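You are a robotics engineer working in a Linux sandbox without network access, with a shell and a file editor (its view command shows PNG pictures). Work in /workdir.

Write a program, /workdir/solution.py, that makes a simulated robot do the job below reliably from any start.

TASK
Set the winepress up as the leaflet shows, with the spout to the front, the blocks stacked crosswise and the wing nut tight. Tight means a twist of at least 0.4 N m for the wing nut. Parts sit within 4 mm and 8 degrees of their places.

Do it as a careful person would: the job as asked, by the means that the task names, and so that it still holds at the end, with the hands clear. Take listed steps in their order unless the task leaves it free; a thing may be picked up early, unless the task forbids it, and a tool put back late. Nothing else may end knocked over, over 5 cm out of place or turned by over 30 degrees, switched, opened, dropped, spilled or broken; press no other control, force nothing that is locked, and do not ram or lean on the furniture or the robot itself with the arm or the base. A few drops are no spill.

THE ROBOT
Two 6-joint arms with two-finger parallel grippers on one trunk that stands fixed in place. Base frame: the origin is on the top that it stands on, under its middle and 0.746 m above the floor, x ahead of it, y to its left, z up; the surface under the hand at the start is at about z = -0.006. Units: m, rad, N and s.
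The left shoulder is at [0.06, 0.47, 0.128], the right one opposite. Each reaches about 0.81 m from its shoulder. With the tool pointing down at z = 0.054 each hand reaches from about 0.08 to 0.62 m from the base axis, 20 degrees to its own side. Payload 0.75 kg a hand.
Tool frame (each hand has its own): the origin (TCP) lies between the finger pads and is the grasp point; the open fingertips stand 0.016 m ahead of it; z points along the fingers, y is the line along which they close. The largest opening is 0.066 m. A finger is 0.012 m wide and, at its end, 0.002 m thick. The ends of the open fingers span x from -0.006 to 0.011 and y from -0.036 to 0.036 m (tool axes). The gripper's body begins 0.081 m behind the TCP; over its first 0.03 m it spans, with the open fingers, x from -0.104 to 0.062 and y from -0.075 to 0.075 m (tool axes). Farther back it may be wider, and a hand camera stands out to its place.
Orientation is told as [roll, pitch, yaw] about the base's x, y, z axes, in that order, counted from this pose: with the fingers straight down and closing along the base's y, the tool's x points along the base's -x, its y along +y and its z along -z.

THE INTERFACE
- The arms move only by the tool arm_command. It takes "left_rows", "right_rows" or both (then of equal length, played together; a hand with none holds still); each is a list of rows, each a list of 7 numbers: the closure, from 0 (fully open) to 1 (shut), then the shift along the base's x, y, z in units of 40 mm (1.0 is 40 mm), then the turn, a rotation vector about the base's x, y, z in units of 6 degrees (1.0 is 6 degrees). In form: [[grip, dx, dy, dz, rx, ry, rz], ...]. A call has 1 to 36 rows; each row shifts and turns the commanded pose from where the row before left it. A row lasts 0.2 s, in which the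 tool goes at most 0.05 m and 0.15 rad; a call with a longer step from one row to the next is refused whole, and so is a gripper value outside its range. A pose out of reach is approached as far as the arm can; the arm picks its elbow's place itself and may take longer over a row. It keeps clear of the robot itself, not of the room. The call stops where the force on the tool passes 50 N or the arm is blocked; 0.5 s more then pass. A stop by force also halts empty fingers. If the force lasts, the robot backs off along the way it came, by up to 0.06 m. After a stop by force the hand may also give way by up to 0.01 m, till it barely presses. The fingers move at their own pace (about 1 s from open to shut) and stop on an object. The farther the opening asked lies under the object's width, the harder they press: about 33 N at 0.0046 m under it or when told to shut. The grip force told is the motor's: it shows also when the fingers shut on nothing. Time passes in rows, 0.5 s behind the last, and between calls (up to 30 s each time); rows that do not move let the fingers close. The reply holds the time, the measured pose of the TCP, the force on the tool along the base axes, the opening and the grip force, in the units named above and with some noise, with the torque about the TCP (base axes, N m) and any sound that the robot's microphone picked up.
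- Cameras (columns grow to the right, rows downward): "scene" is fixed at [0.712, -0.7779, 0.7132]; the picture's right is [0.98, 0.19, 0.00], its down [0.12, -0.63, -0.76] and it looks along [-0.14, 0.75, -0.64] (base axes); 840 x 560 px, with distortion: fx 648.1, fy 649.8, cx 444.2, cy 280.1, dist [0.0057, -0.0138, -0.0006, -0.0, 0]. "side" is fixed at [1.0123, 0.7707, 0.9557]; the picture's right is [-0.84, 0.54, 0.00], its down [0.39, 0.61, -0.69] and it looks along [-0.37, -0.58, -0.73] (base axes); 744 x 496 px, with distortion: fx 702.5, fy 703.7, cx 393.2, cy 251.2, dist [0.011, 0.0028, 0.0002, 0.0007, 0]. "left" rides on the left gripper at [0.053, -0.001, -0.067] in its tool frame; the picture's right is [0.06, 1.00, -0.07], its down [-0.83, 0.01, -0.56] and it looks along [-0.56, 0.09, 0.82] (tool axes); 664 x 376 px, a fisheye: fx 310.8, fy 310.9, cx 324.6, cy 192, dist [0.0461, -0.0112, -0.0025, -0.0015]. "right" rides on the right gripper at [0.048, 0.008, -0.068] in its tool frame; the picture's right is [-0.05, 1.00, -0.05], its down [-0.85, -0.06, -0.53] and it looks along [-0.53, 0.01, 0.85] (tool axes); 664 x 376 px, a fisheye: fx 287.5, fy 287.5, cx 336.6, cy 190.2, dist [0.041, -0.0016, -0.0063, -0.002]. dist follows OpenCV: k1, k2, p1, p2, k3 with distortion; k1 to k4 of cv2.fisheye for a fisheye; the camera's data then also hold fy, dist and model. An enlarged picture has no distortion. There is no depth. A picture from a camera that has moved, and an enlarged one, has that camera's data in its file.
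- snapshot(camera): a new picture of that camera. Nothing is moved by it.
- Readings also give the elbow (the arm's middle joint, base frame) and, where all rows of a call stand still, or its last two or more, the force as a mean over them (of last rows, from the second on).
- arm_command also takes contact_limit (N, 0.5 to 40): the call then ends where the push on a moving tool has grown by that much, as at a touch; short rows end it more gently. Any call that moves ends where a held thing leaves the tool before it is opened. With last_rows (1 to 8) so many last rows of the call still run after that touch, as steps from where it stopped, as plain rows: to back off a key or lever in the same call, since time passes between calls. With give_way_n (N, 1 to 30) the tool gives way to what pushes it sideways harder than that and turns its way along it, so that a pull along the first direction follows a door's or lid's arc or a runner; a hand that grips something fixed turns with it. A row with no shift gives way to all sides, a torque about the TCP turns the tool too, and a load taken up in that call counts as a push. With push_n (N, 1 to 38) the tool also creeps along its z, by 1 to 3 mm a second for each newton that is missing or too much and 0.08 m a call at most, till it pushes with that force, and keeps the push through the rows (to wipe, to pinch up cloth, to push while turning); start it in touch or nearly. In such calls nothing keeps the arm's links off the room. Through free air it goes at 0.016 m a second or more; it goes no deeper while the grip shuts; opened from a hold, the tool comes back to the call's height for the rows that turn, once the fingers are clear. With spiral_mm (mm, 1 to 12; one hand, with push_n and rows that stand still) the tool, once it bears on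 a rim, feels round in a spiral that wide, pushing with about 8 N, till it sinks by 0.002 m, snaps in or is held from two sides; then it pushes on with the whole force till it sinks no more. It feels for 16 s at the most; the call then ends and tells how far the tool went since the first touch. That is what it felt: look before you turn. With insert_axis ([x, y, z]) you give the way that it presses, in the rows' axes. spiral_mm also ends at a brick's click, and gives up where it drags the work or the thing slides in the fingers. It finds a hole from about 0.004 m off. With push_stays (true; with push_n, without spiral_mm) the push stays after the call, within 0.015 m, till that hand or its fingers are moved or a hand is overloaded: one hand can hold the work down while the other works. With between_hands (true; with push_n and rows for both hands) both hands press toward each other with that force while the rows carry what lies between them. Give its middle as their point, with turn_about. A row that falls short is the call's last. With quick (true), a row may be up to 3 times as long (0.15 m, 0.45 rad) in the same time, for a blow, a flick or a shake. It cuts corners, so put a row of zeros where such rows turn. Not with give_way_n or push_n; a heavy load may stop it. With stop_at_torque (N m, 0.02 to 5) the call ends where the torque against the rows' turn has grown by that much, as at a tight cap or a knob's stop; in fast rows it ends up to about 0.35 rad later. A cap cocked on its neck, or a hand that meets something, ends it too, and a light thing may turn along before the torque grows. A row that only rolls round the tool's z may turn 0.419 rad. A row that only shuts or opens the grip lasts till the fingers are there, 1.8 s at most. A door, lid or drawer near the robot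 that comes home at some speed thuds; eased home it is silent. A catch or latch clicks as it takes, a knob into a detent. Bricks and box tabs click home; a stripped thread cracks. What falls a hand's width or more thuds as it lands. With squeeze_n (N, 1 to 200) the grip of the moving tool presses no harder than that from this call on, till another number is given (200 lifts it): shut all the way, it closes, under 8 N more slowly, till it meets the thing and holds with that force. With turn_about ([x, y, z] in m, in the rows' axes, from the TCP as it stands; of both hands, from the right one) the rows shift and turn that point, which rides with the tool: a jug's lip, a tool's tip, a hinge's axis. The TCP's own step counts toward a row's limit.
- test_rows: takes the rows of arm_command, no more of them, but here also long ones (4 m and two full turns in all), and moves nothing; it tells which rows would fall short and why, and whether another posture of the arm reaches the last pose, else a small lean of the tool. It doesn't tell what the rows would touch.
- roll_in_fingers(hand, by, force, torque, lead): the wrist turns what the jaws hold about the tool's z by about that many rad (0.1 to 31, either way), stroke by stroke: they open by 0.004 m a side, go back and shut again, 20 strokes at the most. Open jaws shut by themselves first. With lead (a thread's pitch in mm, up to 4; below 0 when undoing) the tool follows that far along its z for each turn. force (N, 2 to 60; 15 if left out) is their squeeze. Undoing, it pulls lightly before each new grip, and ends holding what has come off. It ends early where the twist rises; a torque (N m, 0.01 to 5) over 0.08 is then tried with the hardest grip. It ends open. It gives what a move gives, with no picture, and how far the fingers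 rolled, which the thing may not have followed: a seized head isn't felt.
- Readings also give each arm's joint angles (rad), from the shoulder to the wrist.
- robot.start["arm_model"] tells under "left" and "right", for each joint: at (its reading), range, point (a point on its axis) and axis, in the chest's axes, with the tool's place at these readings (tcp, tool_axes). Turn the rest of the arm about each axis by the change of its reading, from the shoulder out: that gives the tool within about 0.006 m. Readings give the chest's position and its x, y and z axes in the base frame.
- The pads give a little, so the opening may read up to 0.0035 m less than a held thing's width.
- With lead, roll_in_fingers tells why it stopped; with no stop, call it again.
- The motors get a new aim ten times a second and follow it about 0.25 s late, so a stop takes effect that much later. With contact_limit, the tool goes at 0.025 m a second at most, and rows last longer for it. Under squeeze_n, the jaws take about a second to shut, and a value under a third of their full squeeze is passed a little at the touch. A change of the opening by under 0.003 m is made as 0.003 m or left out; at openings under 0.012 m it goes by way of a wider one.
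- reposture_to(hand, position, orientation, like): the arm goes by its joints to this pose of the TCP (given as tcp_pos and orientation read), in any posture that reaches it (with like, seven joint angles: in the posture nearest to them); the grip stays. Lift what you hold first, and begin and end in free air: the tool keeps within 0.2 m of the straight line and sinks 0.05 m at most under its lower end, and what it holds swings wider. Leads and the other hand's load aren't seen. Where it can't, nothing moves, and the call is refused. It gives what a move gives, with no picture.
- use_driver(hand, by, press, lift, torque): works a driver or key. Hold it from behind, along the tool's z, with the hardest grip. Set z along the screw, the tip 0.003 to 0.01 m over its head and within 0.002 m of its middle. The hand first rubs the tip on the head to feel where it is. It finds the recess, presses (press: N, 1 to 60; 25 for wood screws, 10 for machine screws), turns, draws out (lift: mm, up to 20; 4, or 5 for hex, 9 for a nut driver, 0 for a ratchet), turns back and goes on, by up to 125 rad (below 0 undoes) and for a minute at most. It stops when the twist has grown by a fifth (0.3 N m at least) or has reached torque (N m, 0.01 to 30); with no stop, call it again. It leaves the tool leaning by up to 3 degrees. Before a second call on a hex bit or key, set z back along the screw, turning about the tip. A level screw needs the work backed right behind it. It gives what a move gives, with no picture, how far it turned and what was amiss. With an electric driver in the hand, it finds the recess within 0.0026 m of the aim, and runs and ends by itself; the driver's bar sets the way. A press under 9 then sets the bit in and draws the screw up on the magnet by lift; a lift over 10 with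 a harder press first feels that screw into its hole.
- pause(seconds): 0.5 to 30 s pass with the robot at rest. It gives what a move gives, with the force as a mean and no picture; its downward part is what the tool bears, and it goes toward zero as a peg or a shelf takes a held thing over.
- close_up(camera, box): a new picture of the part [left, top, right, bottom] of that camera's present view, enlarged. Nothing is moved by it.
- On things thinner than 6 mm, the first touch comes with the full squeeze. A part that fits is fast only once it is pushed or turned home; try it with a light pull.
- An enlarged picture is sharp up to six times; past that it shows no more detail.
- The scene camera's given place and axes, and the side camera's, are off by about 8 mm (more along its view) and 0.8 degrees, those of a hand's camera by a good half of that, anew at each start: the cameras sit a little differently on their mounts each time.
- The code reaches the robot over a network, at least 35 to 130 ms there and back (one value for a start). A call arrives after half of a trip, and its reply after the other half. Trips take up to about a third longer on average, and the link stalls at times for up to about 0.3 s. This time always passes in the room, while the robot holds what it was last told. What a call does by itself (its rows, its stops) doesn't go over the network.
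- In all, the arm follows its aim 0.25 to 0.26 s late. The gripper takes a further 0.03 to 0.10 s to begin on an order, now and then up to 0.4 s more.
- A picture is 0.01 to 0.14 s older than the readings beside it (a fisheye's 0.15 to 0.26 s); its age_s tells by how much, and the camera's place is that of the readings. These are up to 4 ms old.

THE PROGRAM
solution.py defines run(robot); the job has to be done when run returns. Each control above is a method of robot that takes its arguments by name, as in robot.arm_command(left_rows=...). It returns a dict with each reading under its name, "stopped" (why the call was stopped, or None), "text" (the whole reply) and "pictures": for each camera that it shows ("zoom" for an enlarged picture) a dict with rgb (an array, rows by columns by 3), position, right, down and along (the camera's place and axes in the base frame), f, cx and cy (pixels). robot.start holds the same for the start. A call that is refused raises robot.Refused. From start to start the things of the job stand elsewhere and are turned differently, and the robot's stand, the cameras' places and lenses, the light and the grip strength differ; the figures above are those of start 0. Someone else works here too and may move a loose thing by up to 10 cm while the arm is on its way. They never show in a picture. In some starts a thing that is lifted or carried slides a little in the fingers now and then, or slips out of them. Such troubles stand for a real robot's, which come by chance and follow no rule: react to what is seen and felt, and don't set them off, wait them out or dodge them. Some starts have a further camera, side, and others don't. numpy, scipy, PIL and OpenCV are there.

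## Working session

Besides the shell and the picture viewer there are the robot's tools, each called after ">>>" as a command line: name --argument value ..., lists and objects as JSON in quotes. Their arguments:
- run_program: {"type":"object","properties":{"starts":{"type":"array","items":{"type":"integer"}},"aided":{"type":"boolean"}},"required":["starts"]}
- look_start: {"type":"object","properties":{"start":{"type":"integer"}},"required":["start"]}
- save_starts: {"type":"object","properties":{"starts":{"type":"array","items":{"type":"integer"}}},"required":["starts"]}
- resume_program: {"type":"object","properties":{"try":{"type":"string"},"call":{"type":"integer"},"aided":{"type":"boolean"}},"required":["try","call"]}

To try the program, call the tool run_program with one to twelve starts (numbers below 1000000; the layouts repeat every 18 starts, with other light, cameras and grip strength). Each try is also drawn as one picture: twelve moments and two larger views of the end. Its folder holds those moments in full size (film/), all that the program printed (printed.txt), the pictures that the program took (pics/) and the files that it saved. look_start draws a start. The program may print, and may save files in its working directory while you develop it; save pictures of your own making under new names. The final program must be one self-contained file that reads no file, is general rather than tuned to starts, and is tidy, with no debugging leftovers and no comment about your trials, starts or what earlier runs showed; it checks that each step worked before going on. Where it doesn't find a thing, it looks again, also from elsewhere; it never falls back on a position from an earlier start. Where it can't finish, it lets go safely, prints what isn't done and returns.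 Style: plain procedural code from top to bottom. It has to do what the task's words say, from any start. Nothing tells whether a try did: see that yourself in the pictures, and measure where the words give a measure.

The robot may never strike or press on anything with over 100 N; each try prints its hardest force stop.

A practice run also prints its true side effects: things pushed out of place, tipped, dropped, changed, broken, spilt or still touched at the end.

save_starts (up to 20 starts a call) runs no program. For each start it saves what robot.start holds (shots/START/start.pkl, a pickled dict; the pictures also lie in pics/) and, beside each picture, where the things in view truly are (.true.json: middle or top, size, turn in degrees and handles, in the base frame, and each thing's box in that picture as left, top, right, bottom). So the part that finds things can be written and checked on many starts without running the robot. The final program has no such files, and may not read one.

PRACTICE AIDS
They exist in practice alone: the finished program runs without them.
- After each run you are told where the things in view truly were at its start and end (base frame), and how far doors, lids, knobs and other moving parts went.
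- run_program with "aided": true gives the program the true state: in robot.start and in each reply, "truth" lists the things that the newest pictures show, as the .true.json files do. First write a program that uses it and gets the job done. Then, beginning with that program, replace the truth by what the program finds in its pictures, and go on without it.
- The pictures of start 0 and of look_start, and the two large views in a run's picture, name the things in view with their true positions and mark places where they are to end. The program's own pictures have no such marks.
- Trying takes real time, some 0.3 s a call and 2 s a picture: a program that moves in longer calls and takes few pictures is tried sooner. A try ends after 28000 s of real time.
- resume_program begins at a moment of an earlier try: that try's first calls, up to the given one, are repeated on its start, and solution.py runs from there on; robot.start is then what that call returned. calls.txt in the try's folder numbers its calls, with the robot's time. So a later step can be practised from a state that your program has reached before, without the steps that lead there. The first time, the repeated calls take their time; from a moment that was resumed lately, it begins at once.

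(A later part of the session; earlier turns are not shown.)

```bash
cd /workdir && grep -n "PAD\b" src/*.py | head -5; grep -n "def settle" -A22 src/e_motion.py; grep -n "def open_to" -A16 src/e_motion.py; grep -n -i "finger" src/b_shapes.py | head -20
```

```text
src/e_motion.py:5:PAD = np.array([0.003, 0, 0.009])
src/f_plan.py:30:    poses = pinch[:, None] @ pointing(0, TILTS) @ frame(-PAD)
src/f_plan.py:82:        result.append(np.minimum((side * centres[..., 1] - radii).min(-1), side * (poses @ frame(PAD))[..., 1, 3]) > 0.017 * spare)
src/g_skills.py:126:    loosen([name], [0.0007] * 3 + [0.02] * 3, apply(tool(hand), PAD))
src/g_skills.py:128:        loosen([name], [0.003] * 3 + [0.1] * 3, apply(tool(hand), PAD))
97:def settle(hand, pose, level=0.0009, height=0.0015):
98-    """Glides to a pose and corrects a few times, until the readings are within these bounds of it."""
99-    for count in range(5):
100-        miss = difference(pose, tool(hand))
101-        if norm(miss[:2]) < level and abs(miss[2]) < height and norm(miss[3:]) < 0.012:
102-            return
103-        if count > 1 and norm(miss[:3]) > 0.011:
104-            raise Trouble(f"something is in the {hand} hand's way")
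105-        glide(hand, pose)
106-
107-
108-# ---------------------------------------------------------------- keeping clear
109-
110-LOWEST = np.array([-2.5, -1.2, 0.8, -2.9, 0.12, -2.95])
111-HIGHEST = np.array([2.5, 1.19, 2.8, 2.9, 1.97, 2.95])
112-BERTH = 0.03
113-TIP_POINTS = SHAPES["finger+"]["points"][SHAPES["finger+"]["sharp"]]
114-
115-
116-def strain(joints, spare=1.0):
117-    """A cost that grows toward the joints' limits, the stretched elbow and the straight wrist, and is infinite at them."""
118-    room = np.minimum(joints - LOWEST, HIGHEST - joints) - spare * np.array([0.1, 0.03, 0.13, 0.15, 0.12, 0.15])
119-    cost = (np.maximum(1 - room / [0.3, 0.15, 0.25, 0.8, 0.25, 0.5], 0) ** 2) @ [1, 1, 2, 1, 1, 1]
21:def open_to(hand, opening):
22-    closure = float(np.clip(1 - opening / FULL_OPENING, 0, 1))
23-    if abs(closure - state["closure"][hand]) > 0.02:
24-        state["closure"][hand] = closure
25-        send(hand, np.zeros((3, 6)))
26-
27-
28-def weight(hand):
29-    """Force and torque about the TCP from what the hand holds."""
30-    name = held(hand)
31-    if name is None:
32-        return np.zeros(6)
33-    force = -9.81 * state["mass"][kind(name)] * Z
34-    return np.r_[force, np.cross(place(name)[:3, 3] - tool(hand)[:3, 3], force)]
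35-
36-
37-def torque_bounds(hand, joints):
7:def finger(side):
8:    """A shut finger in the tool's axes. Only the edges of its tapered end are fitted."""
35:    "finger-": finger(-1),
36:    "finger+": finger(1),
56:FINGERS_DOWN = about(Y, np.pi)
90:    """The tool's turn with the fingers tilted from straight down toward an azimuth and closing level."""
91:    return about(Z, azimuth) @ about(Y, -np.asarray(tilt)) @ FINGERS_DOWN
119:    return frame(reading(hand, "tcp_pos"), Rotation.from_euler("xyz", reading(hand, "orientation")).as_matrix()) @ FINGERS_DOWN
204:    """The pose of a thing, a finger or a camera in the base frame."""
206:    if name.startswith("finger"):
207:        return tool(hand) @ frame(Y * reading(hand, "finger_gap") / (2 if "+" in name else -2))
217:    """How each of the filter's numbers moves a thing, a finger or a camera."""
290:FINGER_BEADS = beads(((-10, 14, -32), (10, 14, -32), 10, 3), ((-15, 16, -48), (22, 16, -48), 12, 4), ((-7, 16, -64), (14, 16, -64), 12, 2))
294:    """Centres and radii of balls that fill an arm, all but its fingertips, for one posture or for many."""
296:    one_finger = FINGER_BEADS + [0, opening / 2, 0, 0]
298:    at_tool = np.vstack([HAND_BEADS, one_finger, one_finger * [1, -1, 1, 1], camera])
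304:def fingers(hand):
305:    return [f"finger- {hand}", f"finger+ {hand}"]
```

```bash
cd /workdir; sed -n 37,96p src/e_motion.py; cat dev/resume.py
```

```text
def torque_bounds(hand, joints):
    """The motor torques at which the joints begin to turn backward and forward."""
    pose, lifting = links(hand, joints)[2], -jacobian(hand, joints).T @ weight(hand)
    reach = norm((apply(pose, -HAND_LENGTH * Z) - SHOULDER[hand])[:2])
    middle = np.array([0, 0.34 - 2.7 * reach, -0.2, 0, 0, 0]) + lifting
    width = np.array([0.45, 0.45 + 5.3 * reach, 1.7, 0.1, 0.35, 0.08]) + 0.2 * np.abs(lifting)
    return np.array([middle - width, middle + width])


def motor_torques(hand):
    """What the motors spend now. The robot tells the part that goes into friction as a force at the wrist."""
    force = np.array(state["reply"].get(f"{hand}_mean force", reading(hand, "ft_force")))
    torque = reading(hand, "torque") - np.cross(HAND_LENGTH * read_pose(hand)[:3, 2], force - weight(hand)[:3])
    return -jacobian(hand, read_joints(hand)).T @ np.r_[force, torque]


def check_reach(hand, within):
    if not np.all(within):
        raise Trouble(f"out of the {hand} arm's reach")


def drive(hand, path):
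    """Follows joint angles, a row each. The aim leads every joint by what it takes to overcome its friction."""
    check_reach(hand, np.isfinite(path))
    last, torque = read_joints(hand), motor_torques(hand)
    surprise = torque - (state["aim"].get(hand, last) - last) * STIFFNESS
    lead, senses = torque - 0.65 * np.clip(surprise, -TORQUE_NOISE, TORQUE_NOISE), np.zeros(6)
    aims = [last + lead / STIFFNESS]
    for joints in path:
        backward, forward = torque_bounds(hand, joints)
        moving = np.abs(joints - last) > 0.0012
        senses = np.where(moving, np.sign(joints - last), senses)
        lead = np.select([senses < 0, senses > 0], [backward, forward], np.clip(lead, backward, forward))
        if len(aims) == 1:
            aims.append(last + lead / STIFFNESS)
        last = np.where(moving, joints, last)
        aims.append(joints + lead / STIFFNESS)
    state["aim"][hand] = aims[-1]
    poses = links(hand, np.array(aims + aims[-1:] * 2))[2]
    send(hand, [difference(b, a) for a, b in zip(poses, poses[1:])])


def weigh(hand):
    """Learns the mass of a part from the torque with which the shoulder has just lifted it."""
    what, lever = kind(held(hand)), norm((place(held(hand))[:3, 3] - SHOULDER[hand])[:2])
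    more = (torque_bounds(hand, read_joints(hand))[0] - motor_torques(hand))[1] / (11.8 * lever)
    state["mass"][what] = np.clip(state["mass"][what] + more / (1 + (0.2 / MASS[what]) ** 2), 0.5 * MASS[what], 1.4 * MASS[what])


def glide(hand, pose, stride=0.012):
    """Goes to a pose so that the tool, or the part that it holds, moves in a straight line."""
    pivot = state["belief"].get(held(hand), frame())
    step = difference(pose @ pivot, tool(hand) @ pivot)
    count = int(max(norm(step[:3]) / stride, norm(step[3:]) / (5 * stride))) + 1
    path = joints_for(hand, nudged(tool(hand) @ pivot, step * np.arange(1, count + 1)[:, None] / count) @ inverse(pivot))
    within = np.isfinite(strain(path, spare=0))
    check_reach(hand, within[within.argmax():].all() and np.abs(np.diff([read_joints(hand), *path], axis=0)).max() < 0.7)
    drive(hand, path)


# resume.py RUN DUMP [extra.py ...]: builds solution.py that goes on from a dumped state
import sys,pickle,zlib,base64,os,numpy as np
run,name=sys.argv[1:3]
D=pickle.load(open(f'/workdir/runs/{run}/{name}.pkl','rb')); st=pickle.load(open(f'/workdir/runs/{run}/start.pkl','rb'))
lenses={c:{k:(np.zeros(v.shape,np.uint8) if k=='rgb' else v) for k,v in p.items()} for c,p in st['pictures'].items()}
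call=D.get('call') or int(name[1:]); st=dict(st,pictures=lenses)
blob=base64.b85encode(zlib.compress(pickle.dumps((D['state'],st,call,D['truth']))))
open('/workdir/tmp/resume_tail.py','w').write(f'''
import zlib,base64
_S,_ST,_C,_T=pickle.loads(zlib.decompress(base64.b85decode({blob!r})))
_begin=begin
def begin(robot):
    now=robot.start; robot.start=_ST; _begin(robot); state.update(_S); state['reply']=now; CALLS[0]=_C; TRUTH[0]=_T; S0[0]=scale(); pickle.dump(_ST,open('start.pkl','wb'))
def find_front(): pass
''')
os.system('python3 /workdir/build.py dev/tools.py dev/hooks.py tmp/resume_tail.py '+' '.join(sys.argv[3:])); print('resume at call',call)
```

```bash
cd /workdir && export OMP_NUM_THREADS=1 OPENBLAS_NUM_THREADS=1 && cat > tmp/t45.py <<'EOF'
# block set-downs: tool motion (stand axes) in last glide / unstrain / opening; true error; how far others were moved
exec(open('/workdir/dev/off.py').read())
import re
np.set_printoptions(precision=1,suppress=True,linewidth=220)
A=[]
for d in sorted(sum([glob.glob(f'runs/{a}*') for a in sys.argv[1:] if a!='q'],[])):
    L=open(d+'/log.txt').read().split('\n'); R={c:(kw,r,h) for c,kw,r,h in rows(d[5:])}; P=sorted(int(f[-8:-4]) for f in glob.glob(d+'/p[01]*.pkl'))
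    for l in L:
        if ' let_go' not in l: continue
        c=int(l.split()[0][1:]); 
        if c not in R or c+2 not in R: continue
        hh=[h for h in HANDS if R[c][2][h] and h+'_rows' in R[c][0]]
        if not hh or 'block' not in R[c][2][hh[0]]: continue
        h=hh[0]; pos=lambda k:np.array(R[max(x for x in R if x<=k)][1][h+'_tcp_pos'])*1e3
        if pos(c)[2]<100: continue
        restore(d[5:],max(p for p in P if p<c)); s=scale()
        def T(p):
            t=pickle.load(open(f'{d}/p{p:04d}.pkl','rb'))['truth']; T=true_poses(t,s)[0]; S=inverse(T['stand'][0]); return [(S@q) for k,(q,_) in T.items() if kind(k)=='block' and norm((S@q)[:2,3])<.05]
        try: a,b=T(max(p for p in P if p<c)),T(min(p for p in P if p>c))
        except Exception as e: continue
        me=(inverse(place('stand'))@place(held(h)))[:3,3]; Rz=place('stand')[:3,:3].T
        mine=min(b,key=lambda q:norm(q[:3,3]-me)); g=np.round(mine[:2,3]/.022)*.022*s
        others=[min(norm((q-p)[:2,3]) for p in a)*1e3 for q in b if q is not mine]
        row=np.r_[Rz@(pos(c)-pos(c-1)),Rz@(pos(c+1)-pos(c)),Rz@(pos(c+2)-pos(c+1)),(mine[:2,3]-g)*1e3,wrapped(heading(mine),np.pi/2)/DEG,max(others,default=0)]
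        A.append(row)
        if 'q' not in sys.argv: print(d[5:].replace('start',''),c,'U' if mine[2,3]>.13 else 'L',row[:3],row[3:6],row[6:9],'true',row[9:12],'others %.1f'%row[12])
A=np.array(A); print(len(A),'rms',np.sqrt((A**2).mean(0)),'others>1.3:',(A[:,12]>1.3).sum(),'err>2:',(norm(A[:,9:11])>2).sum())
EOF
python3 tmp/t45.py 046; python3 tmp/t45.py q 038 039 043
```

```text
046_1803 307 L [ 0.8 -0.3 -0.2] [ 0.1 -0.2 -0. ] [ 0.1 -0.8  0.2] true [-0.1  0.1  1. ] others 0.0
046_1803 346 L [-0.2  1.5 -2.3] [0. 0. 0.] [-0.1 -0.2 -1.2] true [0.7 1.1 1. ] others 0.0
046_1803 381 U [ 2.5 -0.6 -1.1] [ 0.3 -0.2 -0. ] [-0.5  0.4 -1.4] true [ 1.4 -1.3  1. ] others 0.0
046_1803 416 U [ 1.   0.8 -2.4] [-0.   0.3 -0.2] [ 0.2 -0.4 -1.3] true [0.3 1.5 1. ] others 0.0
046_1803 449 U [ 0.6  0.5 -1.9] [0.1 0.1 0. ] [-0.1  0.3 -0.5] true [ 0.4 -0.3  1. ] others 0.0
046_1804 314 L [-1.6  0.9 -2.7] [ 0.  -0.1  0. ] [ 0.   0.9 -1.7] true [-2.2  0.   1. ] others 0.0
046_1804 350 L [ 0.4 -0.4 -0.8] [ 0.1 -0.1  0. ] [-0.2  0.1 -0.2] true [ 0.9 -1.   1. ] others 0.0
046_1804 388 L [-0.8 -0.5 -1.8] [ 0.  -0.1  0. ] [ 0.2  0.2 -2.8] true [-0.1 -0.8  1. ] others 0.0
046_1804 419 U [ 0.2 -1.5 -0.6] [ 0.1 -0.1  0. ] [ 0.4  0.5 -1. ] true [ 1.  -0.9  2. ] others 0.0
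046_1804 457 U [ 0.5 -0.6 -0.9] [0. 0. 0.] [-0.1  0.1 -1.3] true [-0.2 -0.9  1. ] others 0.0
046_1804 493 U [-0.2 -0.  -2.3] [ 0.  -0.1  0. ] [-0.6 -0.6 -1.4] true [-0.  -0.9 -0. ] others 3.2
046_1804 524 U [ 0.3 -0.2 -2.7] [-0.  -0.  -0.1] [-0.   0.3 -0.3] true [ 0.8 -0.9  1. ] others 0.0
046_1805 265 L [0.5 0.4 0.1] [ 0.2 -0.  -0.1] [ 0.6  0.2 -2.7] true [0.6 0.9 0. ] others 0.0
046_1805 300 L [-0.6 -0.2 -0.2] [0. 0. 0.] [ 0.3 -0.4 -0.8] true [-0.9  0.2  0. ] others 0.0
046_1805 334 U [-0.1 -0.5 -0.2] [ 0.3 -0.2  0.2] [ 0.3  0.1 -0.6] true [ 1.  -1.2  1. ] others 1.0
046_1805 391 U [-0.2 -0.4 -0.4] [-0.2  0.  -0.3] [ 0.3 -0.1 -1.8] true [ 0.7 -0.7  1. ] others 1.0
046_1819 282 L [-0.9 -0.  -0.5] [0. 0. 0.] [ 0.1 -0.   0. ] true [-0.8 -0.7  1. ] others 0.0
046_1819 322 L [ 0.1  0.3 -1.5] [0. 0. 0.] [0. 0. 0.] true [0.7 0.6 1. ] others 0.0
046_1819 357 U [-1.4  0.3 -4.1] [-0.  -0.1  0. ] [ 0.1 -0.2  0.3] true [-0.3 -0.8  1. ] others 1.4
046_1819 389 U [ 0.3 -0.4 -5.2] [-0.   0.   0.1] [-0.2  0.5 -1.5] true [ 1.  -1.3  0. ] others 2.0
046_1819 420 U [-0.4  0.4 -2.3] [0. 0. 0.] [-0.  -0.2  0.2] true [-0.2  0.2  1. ] others 0.0
046_1848 334 L [ 1.7 -0.8  0.9] [0. 0. 0.] [-0.2 -0.4  0.3] true [1.5 0.1 1. ] others 0.0
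046_1848 390 L [-1.2  1.2  1.4] [0. 0. 0.] [-0.3 -0.2  0.7] true [-2.8 -0.5  2. ] others 0.0
046_1848 422 L [-0.3 -0.8 -1.7] [0. 0. 0.] [ 0.1 -0.2 -0.3] true [-0.9  0.1  1. ] others 0.0
046_1848 454 U [ 1.1  0.8 -0.2] [0. 0. 0.] [0. 0. 0.] true [ 1.6 -0.2  1. ] others 0.0
046_1848 484 U [-0.2  0.  -1.7] [-0.6 -0.3 -0.1] [-0.  -0.6 -3.3] true [-0.9  0.4  1. ] others 1.4
046_1923 316 L [-0.2 -0.2 -2. ] [0. 0. 0.] [-0.8  0.5  0.7] true [-0.9 -0.8  1. ] others 0.0
046_1923 346 L [-0.3 -0.2 -0.7] [0. 0. 0.] [-0.6 -0.5 -0.1] true [-0.   1.2  1. ] others 0.0
046_1923 375 U [-0.9 -0.4 -0.9] [-0.  -0.1  0. ] [ 0.2  0.1 -2.4] true [-0.5  0.6  1. ] others 1.0
046_1923 409 U [-0.4  0.  -3.4] [-0.   0.  -0.3] [-0.5  0.4 -2.4] true [-1.5 -0.1  1. ] others 0.0
30 rms [0.9 0.6 2.  0.2 0.1 0.1 0.3 0.4 1.4 1.  0.8 1.  0.8] others>1.3: 4 err>2: 2
67 rms [0.7 0.8 2.2 0.2 0.2 0.2 0.4 0.4 0.8 0.9 0.8 0.7 0.5] others>1.3: 5 err>2: 4
```

```bash
cd /workdir && export OMP_NUM_THREADS=1 OPENBLAS_NUM_THREADS=1 && cat dev/ed.py | head -30 && cat > tmp/e20.py <<'EOF'
exec(open('/workdir/dev/ed.py').read())
redef('sits_well','''def sits_well(name, goal, age=0.0):
    """Whether a part has room to spare within its bounds.

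    Less is asked of one that the press centres, of one that was set anew, and of one that was set so many steps ago.
    """
    count = state["placed"].count(name)
    distance = min({"block": 0.0013, "moon": 0.0019}.get(kind(name), 0.0035) + 0.0004 * count, 0.0035)
    angle = min(2 + count if name in BLOCKS else 4.5, 4.5)
    return sits(name, goal, min(distance + 0.0008 * age, 0.004), min(angle + 2 * age, 7) * DEG)
''')
sub('''    near = [part for part, (seated, _) in state["seats"].items() if list(SEAT).index(step) - list(SEAT).index(seated) < 2]
''','''    ages = {part: list(SEAT).index(step) - list(SEAT).index(seated) + 0.4 for part, (seated, _) in state["seats"].items()}
    near = [part for part in ages if ages[part] < 2]
''')
sub('''    unseat(gone + [part for part, (seated, seat) in state["seats"].items()
                   if not (sits_well(part, seat) if seated == step else sits(part, seat, 0.0035 if part in near else 0.004, 7 * DEG))])
''','''    unseat(gone + [part for part in ages if not sits_well(part, state["seats"][part][1], ages[part])])
''')
sub('''    """Sets the held part on the press. One that is over its place already is not lifted any higher."""
''','''    """Sets the held part on the press. One that is over its place already is not lifted any higher.

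    A block is let go just short of its seat, so that it does not drag the light parts under it.
    """
''')
sub('''stages = [(goal, 0.008), (goal, 0.002)]''','''stages = [(goal, 0.008), (goal, 0.0025)]''')
sub('''        settle(hand, holding(hand, on_stand(*stages[-1])), 0.0011, 0.003)
    glide(hand, holding(hand, on_stand(goal, -0.001)), 0.003)
''','''        settle(hand, holding(hand, on_stand(*stages[-1])), 0.001, 0.0018 if name in BLOCKS else 0.003)
    if name not in BLOCKS:
        glide(hand, holding(hand, on_stand(goal, -0.001)), 0.003)
''')
redef('tighten','''def on_plate():
    """Whether the nut is seen to be down on the plate, or within a turn of it."""
    return difference(place("nut"), place("plate"))[2] < 0.023 * scale() + 0.0015


def tighten():
    """Winds the nut down to the plate and on. Gives the torque that it took there, as felt in at least two steps."""
    hand = min(HANDS, key=lambda hand: reach_to(hand, 0))
    stand_by(other(hand), [over_nut(hand, 0)])
    open_to(hand, FORK)
    travel(hand, over_nut(hand, 0, 0, OVER_WINGS))
    find_again("stand", hand)
    check_turn("nut", views_of("nut", hand, other(hand), "scene"))
    for _ in range(30):
        if not on_plate():
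            wind(hand, False)
    before, torques = place("stand"), [0.0, 0.0]
    for _ in range(16):
        torques += wind(hand, torques[-1] > SEATED)
        if sorted(torques)[-2] > 1.3 * TIGHT or abs(difference(place("stand"), before)[5]) > 18 * DEG:
            break
    if not on_plate():
        raise Trouble("the nut has not come down to the plate")
    return sorted(torques)[-2]
''')
EOF
python3 tmp/e20.py; diff -r src tmp/src_bak9 | head -90; cat dev/fake.py | head -50
```

```text
import re,glob
def _find(pred):
    hits=[p for p in sorted(glob.glob('/workdir/src/*.py')) if pred(open(p).read())]
    assert len(hits)==1,hits
    return hits[0],open(hits[0]).read()
def sub(a,b):
    try: p,s=_find(lambda s:a in s)
    except AssertionError as e: raise SystemExit(f'NOT UNIQUE {e}: {a}')
    assert s.count(a)==1,a
    open(p,'w').write(s.replace(a,b))
def redef(name,new):
    pat=re.compile(r'^def %s\(.*?\n\n\n|^def %s\(.*\Z'%(name,name),re.S|re.M)
    p,s=_find(lambda s:pat.search(s)); open(p,'w').write(pat.sub(lambda m:new.strip('\n')+'\n\n\n' if new else '',s,1))
diff -r src/g_skills.py tmp/src_bak9/g_skills.py
241,244c241
<     """Sets the held part on the press. One that is over its place already is not lifted any higher.
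< 
<     A block is let go just short of its seat, so that it does not drag the light parts under it.
<     """
---
>     """Sets the held part on the press. One that is over its place already is not lifted any higher."""
258c255
<         stages = [(goal, 0.008), (goal, 0.0025)]
---
>         stages = [(goal, 0.008), (goal, 0.002)]
269,271c266,267
<         settle(hand, holding(hand, on_stand(*stages[-1])), 0.001, 0.0018 if name in BLOCKS else 0.003)
<     if name not in BLOCKS:
<         glide(hand, holding(hand, on_stand(goal, -0.001)), 0.003)
---
>         settle(hand, holding(hand, on_stand(*stages[-1])), 0.0011, 0.003)
>     glide(hand, holding(hand, on_stand(goal, -0.001)), 0.003)
286,290c282,283
< def sits_well(name, goal, age=0.0):
<     """Whether a part has room to spare within its bounds.
< 
<     Less is asked of one that the press centres, of one that was set anew, and of one that was set so many steps ago.
<     """
---
> def sits_well(name, goal):
>     """Whether a part has room to spare within its bounds. Less is asked of one that the press centres or that was set anew."""
292,294c285,286
<     distance = min({"block": 0.0013, "moon": 0.0019}.get(kind(name), 0.0035) + 0.0004 * count, 0.0035)
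<     angle = min(2 + count if name in BLOCKS else 4.5, 4.5)
<     return sits(name, goal, min(distance + 0.0008 * age, 0.004), min(angle + 2 * age, 7) * DEG)
---
>     distance = {"block": 0.0013, "moon": 0.0019}.get(kind(name), 0.0035) + 0.0004 * count
>     return sits(name, goal, min(distance, 0.0035), min(2 + count if name in BLOCKS else 4.5, 4.5) * DEG)
347,348c339
<     ages = {part: list(SEAT).index(step) - list(SEAT).index(seated) + 0.4 for part, (seated, _) in state["seats"].items()}
<     near = [part for part in ages if ages[part] < 2]
---
>     near = [part for part, (seated, _) in state["seats"].items() if list(SEAT).index(step) - list(SEAT).index(seated) < 2]
356c347,348
<     unseat(gone + [part for part in ages if not sits_well(part, state["seats"][part][1], ages[part])])
---
>     unseat(gone + [part for part, (seated, seat) in state["seats"].items()
>                    if not (sits_well(part, seat) if seated == step else sits(part, seat, 0.0035 if part in near else 0.004, 7 * DEG))])
diff -r src/h_nut.py tmp/src_bak9/h_nut.py
178,182d177
< def on_plate():
<     """Whether the nut is seen to be down on the plate, or within a turn of it."""
<     return difference(place("nut"), place("plate"))[2] < 0.023 * scale() + 0.0015
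< 
< 
185c180
<     hand = min(HANDS, key=lambda hand: reach_to(hand, 0))
---
>     hand, torques = min(HANDS, key=lambda hand: reach_to(hand, 0)), [0.0, 0.0]
191,195c186,187
<     for _ in range(30):
<         if not on_plate():
<             wind(hand, False)
<     before, torques = place("stand"), [0.0, 0.0]
<     for _ in range(16):
---
>     before = place("stand")
>     for _ in range(24):
199c191
<     if not on_plate():
---
>     if difference(place("nut"), place("plate"))[2] > 0.023 * scale() + 0.003:
# fake.py N...: runs the whole program with perfect arms and sight (planning and control flow only)
exec(open('dev/off.py').read())
class Refused(Exception): pass
def setq(h,q):
    p=links(h,q)[2]; r={k:v for k,v in state['reply'].items() if k not in HANDS}
    state['reply']=dict(r,**{f'{h}_tcp_pos':p[:3,3],f'{h}_orientation':Rotation.from_matrix((p@FINGERS_DOWN)[:3,:3]).as_euler('xyz'),f'{h}_joint angles':np.insert(q*JOINT_SIGNS[h],2,0)})
def drive(h,path): assert np.isfinite(np.array(path)).all(),'nan path'; setq(h,np.array(path[-1])); N[0]+=1
def send(h,steps):
    state['reply']=dict(state['reply'],**{f'{h}_finger_gap':max((1-state['closure'][h])*.066,WIDTHS[kind(G[0])][0]*scale()-.001 if G[0] else 0)})
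_grasp=grasp; G=[None]; N=[0]; OUT=[]
def grasp(n,h,g):
    G[0]=n; OUT.append(f"{'>' if carrier(n) else n[:2]}{h[0].upper()}{np.degrees(np.arccos(min(1,-g[2,2]))):.0f}")
    q=joints_for(h,np.array([place(n)@g,backed_off(place(n)@g)])); 
    for k in known(THINGS[1:]):
        if k!=n:
            c,r=body(h,q,opening_for(n)); d=(cKDTree(apply(place(k),skin(k))).query(c)[0]-r).min()
            if d<.006 and n not in stack(): OUT.append(f'<{k[:2]}{"*"*(k in stack())}{d*1e3:.0f}>')
    try: _grasp(n,h,g)
    finally: G[0]=None
_put_down=put_down
def put_down(*a): OUT.append('~'); _put_down(*a)
_best=best_plan
def best_plan(*a):
    r=_best(*a)
    if r[0]>4: OUT.append('(%.1f)'%r[0])
    return r
def picture(c,*a): return dict(camera=c,reply=state['reply'])
def learn(v,*a):
    m=dict.fromkeys(known(THINGS[2:]),.7); state['matches'].update(m); return m
def fit(*a): pass
def jumped(*a): return {}
def best_turned(n,p,v,*a):
    if n!='nut' or n in stack(): return p
    OUT.append('point'); h=min(HANDS,key=lambda h:norm(p[:3,3]-SHOULDER[h])); return p@about(Z,bearing(h,p[:3,3])-heading(p))
def prepared(*a): pass
def weigh(h): pass
def paleness(v): return [2,1,1]
def find_things(*a):
    state['belief']['size'][0]=s
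    for k in THINGS[2:]:
        if not known([k]): assume(k,best_turned(k,T[k][0],0) if state['pushes'] else T[k][0],[.001]*6)
def find_board(v): assume('board',T['board'][0],[.001]*6)
def find_leaflet(v): assume('leaflet',T['leaflet'][0],[.001]*6)
TW=[0]
def motor_torques(h): return np.r_[0,0,0,0,0,.08+max(0,-(difference(place('nut'),place('plate'))[2]-.023*scale())/PITCH/DEG*.012)]
def fake(n):
    global T,s
    st,T,s=start_of(n); t=time.time(); OUT.clear(); N[0]=TW[0]=0
    run(types.SimpleNamespace(start=st,Refused=Refused)); _print(n,*OUT,N[0],'moves %.0fs'%(time.time()-t),flush=True)
_print=print
```

```bash
cd /workdir && export OMP_NUM_THREADS=1 OPENBLAS_NUM_THREADS=1 && cat > tmp/e21.py <<'EOF'
exec(open('/workdir/dev/ed.py').read())
redef('on_plate','''def nut_gap():
    """How far the nut is seen to be over the plate."""
    return difference(place("nut"), place("plate"))[2] - 0.023 * scale()
''')
sub('''        if not on_plate():
            wind''','''        if nut_gap() > 0.0015:
            wind''')
sub('''    if not on_plate():
        raise''','''    if nut_gap() > 0.003:
        raise''')
EOF
python3 tmp/e21.py
sed -i "s/wrap('sits_well',lambda r,n,g:log(/wrap('sits_well',lambda r,n,g,age=0:(age<1 or not r) and log(/" dev/hooks.py
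cat > dev/e14.py <<'EOF'
# forces the rework of a lower block once: after the uppers, the plate or the nut
_sw=sits_well; FORCED=[]
def sits_well(name,goal,age=0.0):
    when=1+int(abs(state['robot'].start['left_tcp_pos'][0])*1e4+.5)%3
    if not FORCED and name in state['seats'] and state['seats'][name][0]=='lower' and age>when and len([n for n in state['seats'] if n in BLOCKS])==4:
        FORCED.append(name); log('FORCED',name,when); print('forced rework',when); return False
    return _sw(name,goal,age)
EOF
(python3 dev/fake.py 0 3 & python3 dev/fake.py 7 13; wait) 2>&1 | cut -c1-250
python3 build.py dev/tools.py dev/hooks.py dev/e14.py
for s in 046_start1819 046_start1804 043_start73 039_start65 039_start68 043_start72 046_start1848 038_start66; do python3 -c "
import pickle;print('$s',1+int(abs(pickle.load(open('runs/$s/start.pkl','rb'))['left_tcp_pos'][0])*1e4+.5)%3)"; done
```

```text
7 (4.7) (19.7) (4.7) blL52 >R52 ~ stR52 paR45 baL45 moR45 moR53 blL27 blL52 blL31 blL37 blL61 blL31 (5.0) blL30 blR37 (4.2) blL61 blR61 (5.5) blR52 (4.4) (4.4) blL61 (5.1) (6.0) blR61 (5.5) plL37 nuR52 OK 458 moves 136s
0 stR52 paR45 baL45 moR52 moR52 blL37 blR52 blL53 (4.1) blL52 >R45 blR61 blR31 blL46 >R45 (6.1) blL30 (5.3) blL37 (6.1) (5.9) blR61 (6.0) (10.2) blL0 (8.9) ~ (6.1) blL30 (5.4) blL37 (6.2) (7.3) blR61 (7.8) (7.8) blL61 (8.0) plL61 nuR45 OK 468 moves 1
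13 (16.8) (13.2) stL52 paR45 >L45 baL45 moR53 moR53 (12.4) blL29 <pa*4> blL52 blL27 blL27 blL61 blL30 (5.9) blL52 (4.0) (4.0) blR61 (7.0) blR61 (5.3) (10.4) blL15 (9.5) ~ (5.7) blL52 (4.7) >R61 (6.0) blR61 (5.2) (11.1) blR52 (7.8) ~ blR61 plL52 nuR61
3 stL52 paR37 baL45 moR30 moR45 (4.2) blL27 (4.0) ~ blL52 blR45 blL38 blL61 blL37 blL61 blL30 blL27 blR27 blR30 blL27 blR27 blR30 plL45 nuR45 OK 460 moves 123s
046_start1819 3
046_start1804 1
043_start73 2
039_start65 3
039_start68 1
043_start72 1
046_start1848 2
038_start66 2
```

```bash
cd /workdir && export OMP_NUM_THREADS=1 OPENBLAS_NUM_THREADS=1 && grep -n "def rest_on" -A12 src/*.py | cut -c1-200; cat > tmp/e22.py <<'EOF'
exec(open('/workdir/dev/ed.py').read())
sub('''    let_go(hand)
    state["placed"].append(name)
''','''    let_go(hand)
    if name in BLOCKS:
        state["belief"][name] = raised(place(name), difference(on_stand(goal), place(name))[2])
    state["placed"].append(name)
''')
EOF
python3 tmp/e22.py; (python3 dev/fake.py 0 3 & python3 dev/fake.py 7 13; wait) 2>&1 | cut -c1-250; python3 build.py dev/tools.py dev/hooks.py dev/e14.py
```

```text
src/b_shapes.py:252:def rest_on(name, support, height, centred=1.0):
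src/b_shapes.py-253-    """Tells the filter that a thing lies level so high above another's origin, and how near to its axis."""
src/b_shapes.py-254-    pose = place(name)
src/b_shapes.py-255-    rows = (inverse(twist(pose[:3, 3])) @ (influence(name) - influence(support)))[:5]
src/b_shapes.py-256-    rows[2, entry("size").start] = -height
src/b_shapes.py-257-    noise = np.diag([centred, centred, 0.0005, 0.004, 0.004]) ** 2
src/b_shapes.py-258-    gain = state["doubt"] @ rows.T @ np.linalg.inv(rows @ state["doubt"] @ rows.T + noise)
src/b_shapes.py-259-    miss = difference(place(support) @ frame(Z * height * scale()), pose)[:5]
src/b_shapes.py-260-    miss[2] += miss[:2] @ place(support)[:2, 2]
src/b_shapes.py-261-    state["belief"] = corrected(state["belief"], gain @ miss)
src/b_shapes.py-262-    state["doubt"] = state["doubt"] - gain @ rows @ state["doubt"]
src/b_shapes.py-263-
src/b_shapes.py-264-
7 (4.7) (19.7) (4.7) blL52 >R52 ~ stR52 paR45 baL45 moR45 moR53 blL27 blL37 blL52 blR52 plL37 nuR52 OK 369 moves 91s
0 stR52 paR45 baL45 moR52 moR52 blL37 (4.1) blL52 >R45 blL52 blL37 plL61 nuR45 OK 352 moves 124s
13 (16.8) (13.2) stL52 paR45 >L45 baL45 moR53 moR53 (12.4) blL29 <pa*4> blL27 blL52 (7.0) blL15 (6.2) ~ blL52 >R61 plL52 nuR61 OK 374 moves 117s
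3 stL52 paR37 baL45 moR30 moR45 (4.2) blL27 (4.0) ~ blL52 blL37 blL37 blL45 plL45 nuR45 OK 371 moves 86s
```

```bash
cd /workdir && ls runs | tail -3 && grep -c FORCED solution.py && grep -n "nut_gap" solution.py | head -4 && cp -r src tmp/src_bak10
```

```text
046_start1819
046_start1848
046_start1923
3
1918:def nut_gap():
1932:        if nut_gap() > 0.0015:
1939:    if nut_gap() > 0.003:
```

>>> run_program --starts '[1819,1804,73,65,68,1848]' --aided true

```text
start 1819: the program ran to its end; ended at 2221 s after 1398 calls; force stops 0; side effects: none; picture: runs/047_start1819/film.png
truly, at the start (base frame, m): winepress stand middle [0.458, 0.004, 0.111], turned 95.0 degrees; juice pan middle [0.473, -0.166, 0.023], turned -61.0 degrees; pulp basket middle [0.432, 0.199, 0.046], turned -62.0 degrees; half moon board middle [0.449, -0.406, 0.019], turned -4.0 degrees; half moon board middle [0.533, -0.329, 0.024], turned 44.0 degrees; press block middle [0.576, 0.19, 0.02], turned -166.0 degrees; press block middle [0.548, 0.223, 0.02], turned 14.0 degrees; press block middle [0.538, 0.297, 0.02], turned 13.0 degrees; press block middle [0.555, 0.365, 0.02], turned 23.0 degrees; pressure plate middle [0.379, 0.353, 0.021], turned 72.0 degrees; wing nut middle [0.6, -0.121, 0.026], turned 135.0 degrees; winepress leaflet middle [0.21, -0.077, 0.132], turned 98.0 degrees; winepress work board middle [0.505, 0.026, 0.005], turned 93.0 degrees
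truly, at the end (base frame, m): winepress stand middle [0.495, 0.048, 0.111], turned 54.0 degrees; juice pan middle [0.52, 0.029, 0.055], turned 53.0 degrees; pulp basket middle [0.511, 0.036, 0.081], turned -127.0 degrees; half moon board middle [0.525, 0.054, 0.114], turned 53.0 degrees; half moon board middle [0.496, 0.017, 0.113], turned -127.0 degrees; press block middle [0.494, 0.048, 0.137], turned 50.0 degrees; press block middle [0.528, 0.024, 0.137], turned -128.0 degrees; press block middle [0.522, 0.052, 0.156], turned -39.0 degrees; press block middle [0.498, 0.02, 0.156], turned -39.0 degrees; pressure plate middle [0.509, 0.036, 0.176], turned -62.0 degrees; wing nut middle [0.51, 0.037, 0.203], turned -26.0 degrees; winepress leaflet middle [0.21, -0.077, 0.132], turned 98.0 degrees; winepress work board middle [0.506, 0.026, 0.005], turned 93.0 degrees
forced rework 3
Mishap: the left arm stopped: stopped in row 5 (left hand): the held thing left the tool; the commanded pose is now the measured one.
The winepress is set up, and its wing nut took 0.49 N m.

start 1804: the program ran to its end; ended at 1964 s after 1175 calls; force stops 0; side effects: none; picture: runs/047_start1804/film.png
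truly, at the start (base frame, m): winepress stand middle [0.512, -0.009, 0.109], turned 88.0 degrees; juice pan middle [0.469, -0.185, 0.018], turned 134.0 degrees; pulp basket middle [0.423, 0.228, 0.041], turned 10.0 degrees; half moon board middle [0.456, -0.37, 0.019], turned 138.0 degrees; half moon board middle [0.586, -0.409, 0.008], turned 104.0 degrees; press block middle [0.583, 0.185, 0.015], turned -5.0 degrees; press block middle [0.584, 0.232, 0.015], turned 168.0 degrees; press block middle [0.574, 0.274, 0.015], turned 1.0 degrees; press block middle [0.557, 0.307, 0.015], turned 178.0 degrees; pressure plate middle [0.548, 0.434, 0.011], turned -133.0 degrees; wing nut middle [0.619, -0.199, 0.021], turned -78.0 degrees; winepress leaflet middle [0.191, 0.059, 0.126], turned 94.0 degrees; winepress work board middle [0.506, 0.014, -0.001], turned 91.0 degrees
truly, at the end (base frame, m): winepress stand middle [0.449, 0.056, 0.109], turned 79.0 degrees; juice pan middle [0.479, 0.051, 0.051], turned 79.0 degrees; pulp basket middle [0.466, 0.053, 0.078], turned -101.0 degrees; half moon board middle [0.46, 0.031, 0.112], turned -102.0 degrees; half moon board middle [0.47, 0.076, 0.112], turned 78.0 degrees; press block middle [0.444, 0.058, 0.136], turned -100.0 degrees; press block middle [0.487, 0.049, 0.136], turned 80.0 degrees; press block middle [0.47, 0.074, 0.155], turned -10.0 degrees; press block middle [0.461, 0.033, 0.155], turned 169.0 degrees; pressure plate middle [0.467, 0.054, 0.176], turned 66.0 degrees; wing nut middle [0.467, 0.053, 0.204], turned 89.0 degrees; winepress leaflet middle [0.191, 0.059, 0.126], turned 94.0 degrees; winepress work board middle [0.502, 0.017, -0.001], turned 91.0 degrees
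forced rework 1
The winepress is set up, and its wing nut took 0.79 N m.

start 73: the program ran to its end; ended at 1963 s after 1127 calls; force stops 0; side effects: none; picture: runs/047_start73/film.png
truly, at the start (base frame, m): winepress stand middle [0.458, 0.004, 0.111], turned 95.0 degrees; juice pan middle [0.473, -0.166, 0.023], turned -61.0 degrees; pulp basket middle [0.432, 0.199, 0.046], turned -62.0 degrees; half moon board middle [0.449, -0.406, 0.019], turned -4.0 degrees; half moon board middle [0.533, -0.329, 0.024], turned 44.0 degrees; press block middle [0.576, 0.19, 0.02], turned -166.0 degrees; press block middle [0.548, 0.223, 0.02], turned 14.0 degrees; press block middle [0.538, 0.297, 0.02], turned 13.0 degrees; press block middle [0.555, 0.365, 0.02], turned 23.0 degrees; pressure plate middle [0.379, 0.353, 0.021], turned 72.0 degrees; wing nut middle [0.6, -0.121, 0.026], turned 135.0 degrees; winepress leaflet middle [0.21, -0.077, 0.132], turned 98.0 degrees; winepress work board middle [0.505, 0.026, 0.005], turned 93.0 degrees
truly, at the end (base frame, m): winepress stand middle [0.449, 0.016, 0.111], turned 95.0 degrees; juice pan middle [0.48, 0.019, 0.055], turned 95.0 degrees; pulp basket middle [0.468, 0.016, 0.081], turned -84.0 degrees; half moon board middle [0.47, -0.006, 0.114], turned -86.0 degrees; half moon board middle [0.465, 0.039, 0.114], turned 95.0 degrees; press block middle [0.447, 0.014, 0.137], turned 96.0 degrees; press block middle [0.488, 0.019, 0.137], turned -84.0 degrees; press block middle [0.469, -0.002, 0.156], turned -174.0 degrees; press block middle [0.465, 0.038, 0.156], turned 6.0 degrees; pressure plate middle [0.468, 0.018, 0.176], turned -74.0 degrees; wing nut middle [0.467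, 0.017, 0.203], turned 75.0 degrees; winepress leaflet middle [0.21, -0.077, 0.132], turned 98.0 degrees; winepress work board middle [0.506, 0.026, 0.005], turned 93.0 degrees
Mishap: no free way for the left arm.
forced rework 2
The winepress is set up, and its wing nut took 0.64 N m.

start 65: the program ran to its end; ended at 1828 s after 1108 calls; force stops 0; side effects: none; picture: runs/047_start65/film.png
truly, at the start (base frame, m): winepress stand middle [0.427, 0.027, 0.108], turned 75.0 degrees; juice pan middle [0.386, -0.165, 0.016], turned 160.0 degrees; pulp basket middle [0.409, 0.264, 0.039], turned 150.0 degrees; half moon board middle [0.415, -0.376, 0.015], turned -18.0 degrees; half moon board middle [0.59, -0.267, 0.017], turned 25.0 degrees; press block middle [0.549, 0.196, 0.012], turned 7.0 degrees; press block middle [0.54, 0.257, 0.012], turned -178.0 degrees; press block middle [0.572, 0.296, 0.012], turned 5.0 degrees; press block middle [0.536, 0.366, 0.012], turned 11.0 degrees; pressure plate middle [0.402, 0.426, 0.014], turned -92.0 degrees; wing nut middle [0.574, -0.066, 0.019], turned -174.0 degrees; winepress leaflet middle [0.186, -0.035, 0.123], turned 90.0 degrees; winepress work board middle [0.481, 0.038, -0.003], turned 88.0 degrees
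truly, at the end (base frame, m): winepress stand middle [0.419, 0.038, 0.108], turned 75.0 degrees; juice pan middle [0.45, 0.029, 0.05], turned 75.0 degrees; pulp basket middle [0.437, 0.032, 0.077], turned 74.0 degrees; half moon board middle [0.443, 0.057, 0.111], turned 74.0 degrees; half moon board middle [0.429, 0.01, 0.111], turned -106.0 degrees; press block middle [0.414, 0.04, 0.135], turned -108.0 degrees; press block middle [0.458, 0.027, 0.135], turned 74.0 degrees; press block middle [0.428, 0.012, 0.155], turned -18.0 degrees; press block middle [0.441, 0.054, 0.155], turned -18.0 degrees; pressure plate middle [0.436, 0.033, 0.176], turned -66.0 degrees; wing nut middle [0.437, 0.033, 0.204], turned 108.0 degrees; winepress leaflet middle [0.186, -0.035, 0.123], turned 90.0 degrees; winepress work board middle [0.481, 0.038, -0.003], turned 88.0 degrees
Mishap: the fingers did not close on the moon.
Mishap: the block is not where it was.
forced rework 3
The winepress is set up, and its wing nut took 0.79 N m.

start 68: the program ran to its end; ended at 1757 s after 1053 calls; force stops 0; side effects: none; picture: runs/047_start68/film.png
truly, at the start (base frame, m): winepress stand middle [0.541, 0.032, 0.106], turned -22.0 degrees; juice pan middle [0.455, -0.157, 0.018], turned -124.0 degrees; pulp basket middle [0.394, 0.242, 0.04], turned -166.0 degrees; half moon board middle [0.433, -0.355, 0.019], turned -144.0 degrees; half moon board middle [0.525, -0.336, 0.019], turned -156.0 degrees; press block middle [0.536, 0.204, 0.014], turned 170.0 degrees; press block middle [0.543, 0.262, 0.014], turned -147.0 degrees; press block middle [0.545, 0.318, 0.014], turned 36.0 degrees; press block middle [0.524, 0.375, 0.014], turned -5.0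 degrees; pressure plate middle [0.397, 0.466, 0.01], turned 22.0 degrees; wing nut middle [0.583, -0.167, 0.02], turned 115.0 degrees; winepress leaflet middle [0.176, 0.041, 0.126], turned 94.0 degrees; winepress work board middle [0.477, 0.041, -0.001], turned 93.0 degrees
truly, at the end (base frame, m): winepress stand middle [0.46, 0.055, 0.106], turned -35.0 degrees; juice pan middle [0.443, 0.029, 0.05], turned -36.0 degrees; pulp basket middle [0.45, 0.04, 0.076], turned 144.0 degrees; half moon board middle [0.432, 0.054, 0.109], turned 145.0 degrees; half moon board middle [0.469, 0.028, 0.109], turned -35.0 degrees; press block middle [0.462, 0.057, 0.132], turned 145.0 degrees; press block middle [0.439, 0.024, 0.132], turned 144.0 degrees; press block middle [0.433, 0.052, 0.151], turned -125.0 degrees; press block middle [0.467, 0.028, 0.151], turned 55.0 degrees; pressure plate middle [0.45, 0.04, 0.172], turned -133.0 degrees; wing nut middle [0.45, 0.041, 0.199], turned -85.0 degrees; winepress leaflet middle [0.176, 0.041, 0.126], turned 94.0 degrees; winepress work board middle [0.477, 0.041, -0.001], turned 93.0 degrees
forced rework 1
The winepress is set up, and its wing nut took 0.65 N m.

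start 1848: the program ran to its end; ended at 1921 s after 1145 calls; force stops 0; side effects: none; picture: runs/047_start1848/film.png
truly, at the start (base frame, m): winepress stand middle [0.554, -0.023, 0.11], turned -107.0 degrees; juice pan middle [0.403, -0.363, 0.02], turned 12.0 degrees; pulp basket middle [0.451, 0.172, 0.043], turned -88.0 degrees; half moon board middle [0.631, -0.229, 0.021], turned 155.0 degrees; half moon board middle [0.58, -0.422, 0.017], turned -29.0 degrees; press block middle [0.615, 0.153, 0.017], turned 11.0 degrees; press block middle [0.565, 0.229, 0.017], turned 5.0 degrees; press block middle [0.576, 0.267, 0.017], turned 4.0 degrees; press block middle [0.571, 0.322, 0.017], turned 147.0 degrees; pressure plate middle [0.445, 0.368, 0.018], turned 158.0 degrees; wing nut middle [0.641, -0.127, 0.023], turned 120.0 degrees; winepress leaflet middle [0.2, -0.045, 0.128], turned 89.0 degrees; winepress work board middle [0.526, -0.003, 0.001], turned 94.0 degrees
truly, at the end (base frame, m): winepress stand middle [0.477, -0.011, 0.11], turned -118.0 degrees; juice pan middle [0.452, 0.005, 0.053], turned -120.0 degrees; pulp basket middle [0.462, -0.002, 0.079], turned 60.0 degrees; half moon board middle [0.452, -0.021, 0.112], turned -119.0 degrees; half moon board middle [0.474, 0.02, 0.112], turned 62.0 degrees; press block middle [0.442, 0.009, 0.136], turned -118.0 degrees; press block middle [0.481, -0.012, 0.136], turned -118.0 degrees; press block middle [0.472, 0.018, 0.155], turned -27.0 degrees; press block middle [0.452, -0.021, 0.155], turned 152.0 degrees; pressure plate middle [0.461, -0.001, 0.175], turned 99.0 degrees; wing nut middle [0.461, -0.002, 0.202], turned -152.0 degrees; winepress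 leaflet middle [0.2, -0.045, 0.128], turned 89.0 degrees; winepress work board middle [0.526, -0.002, 0.001], turned 94.0 degrees
Mishap: the pan is not where it was.
forced rework 2
The winepress is set up, and its wing nut took 0.71 N m.
```

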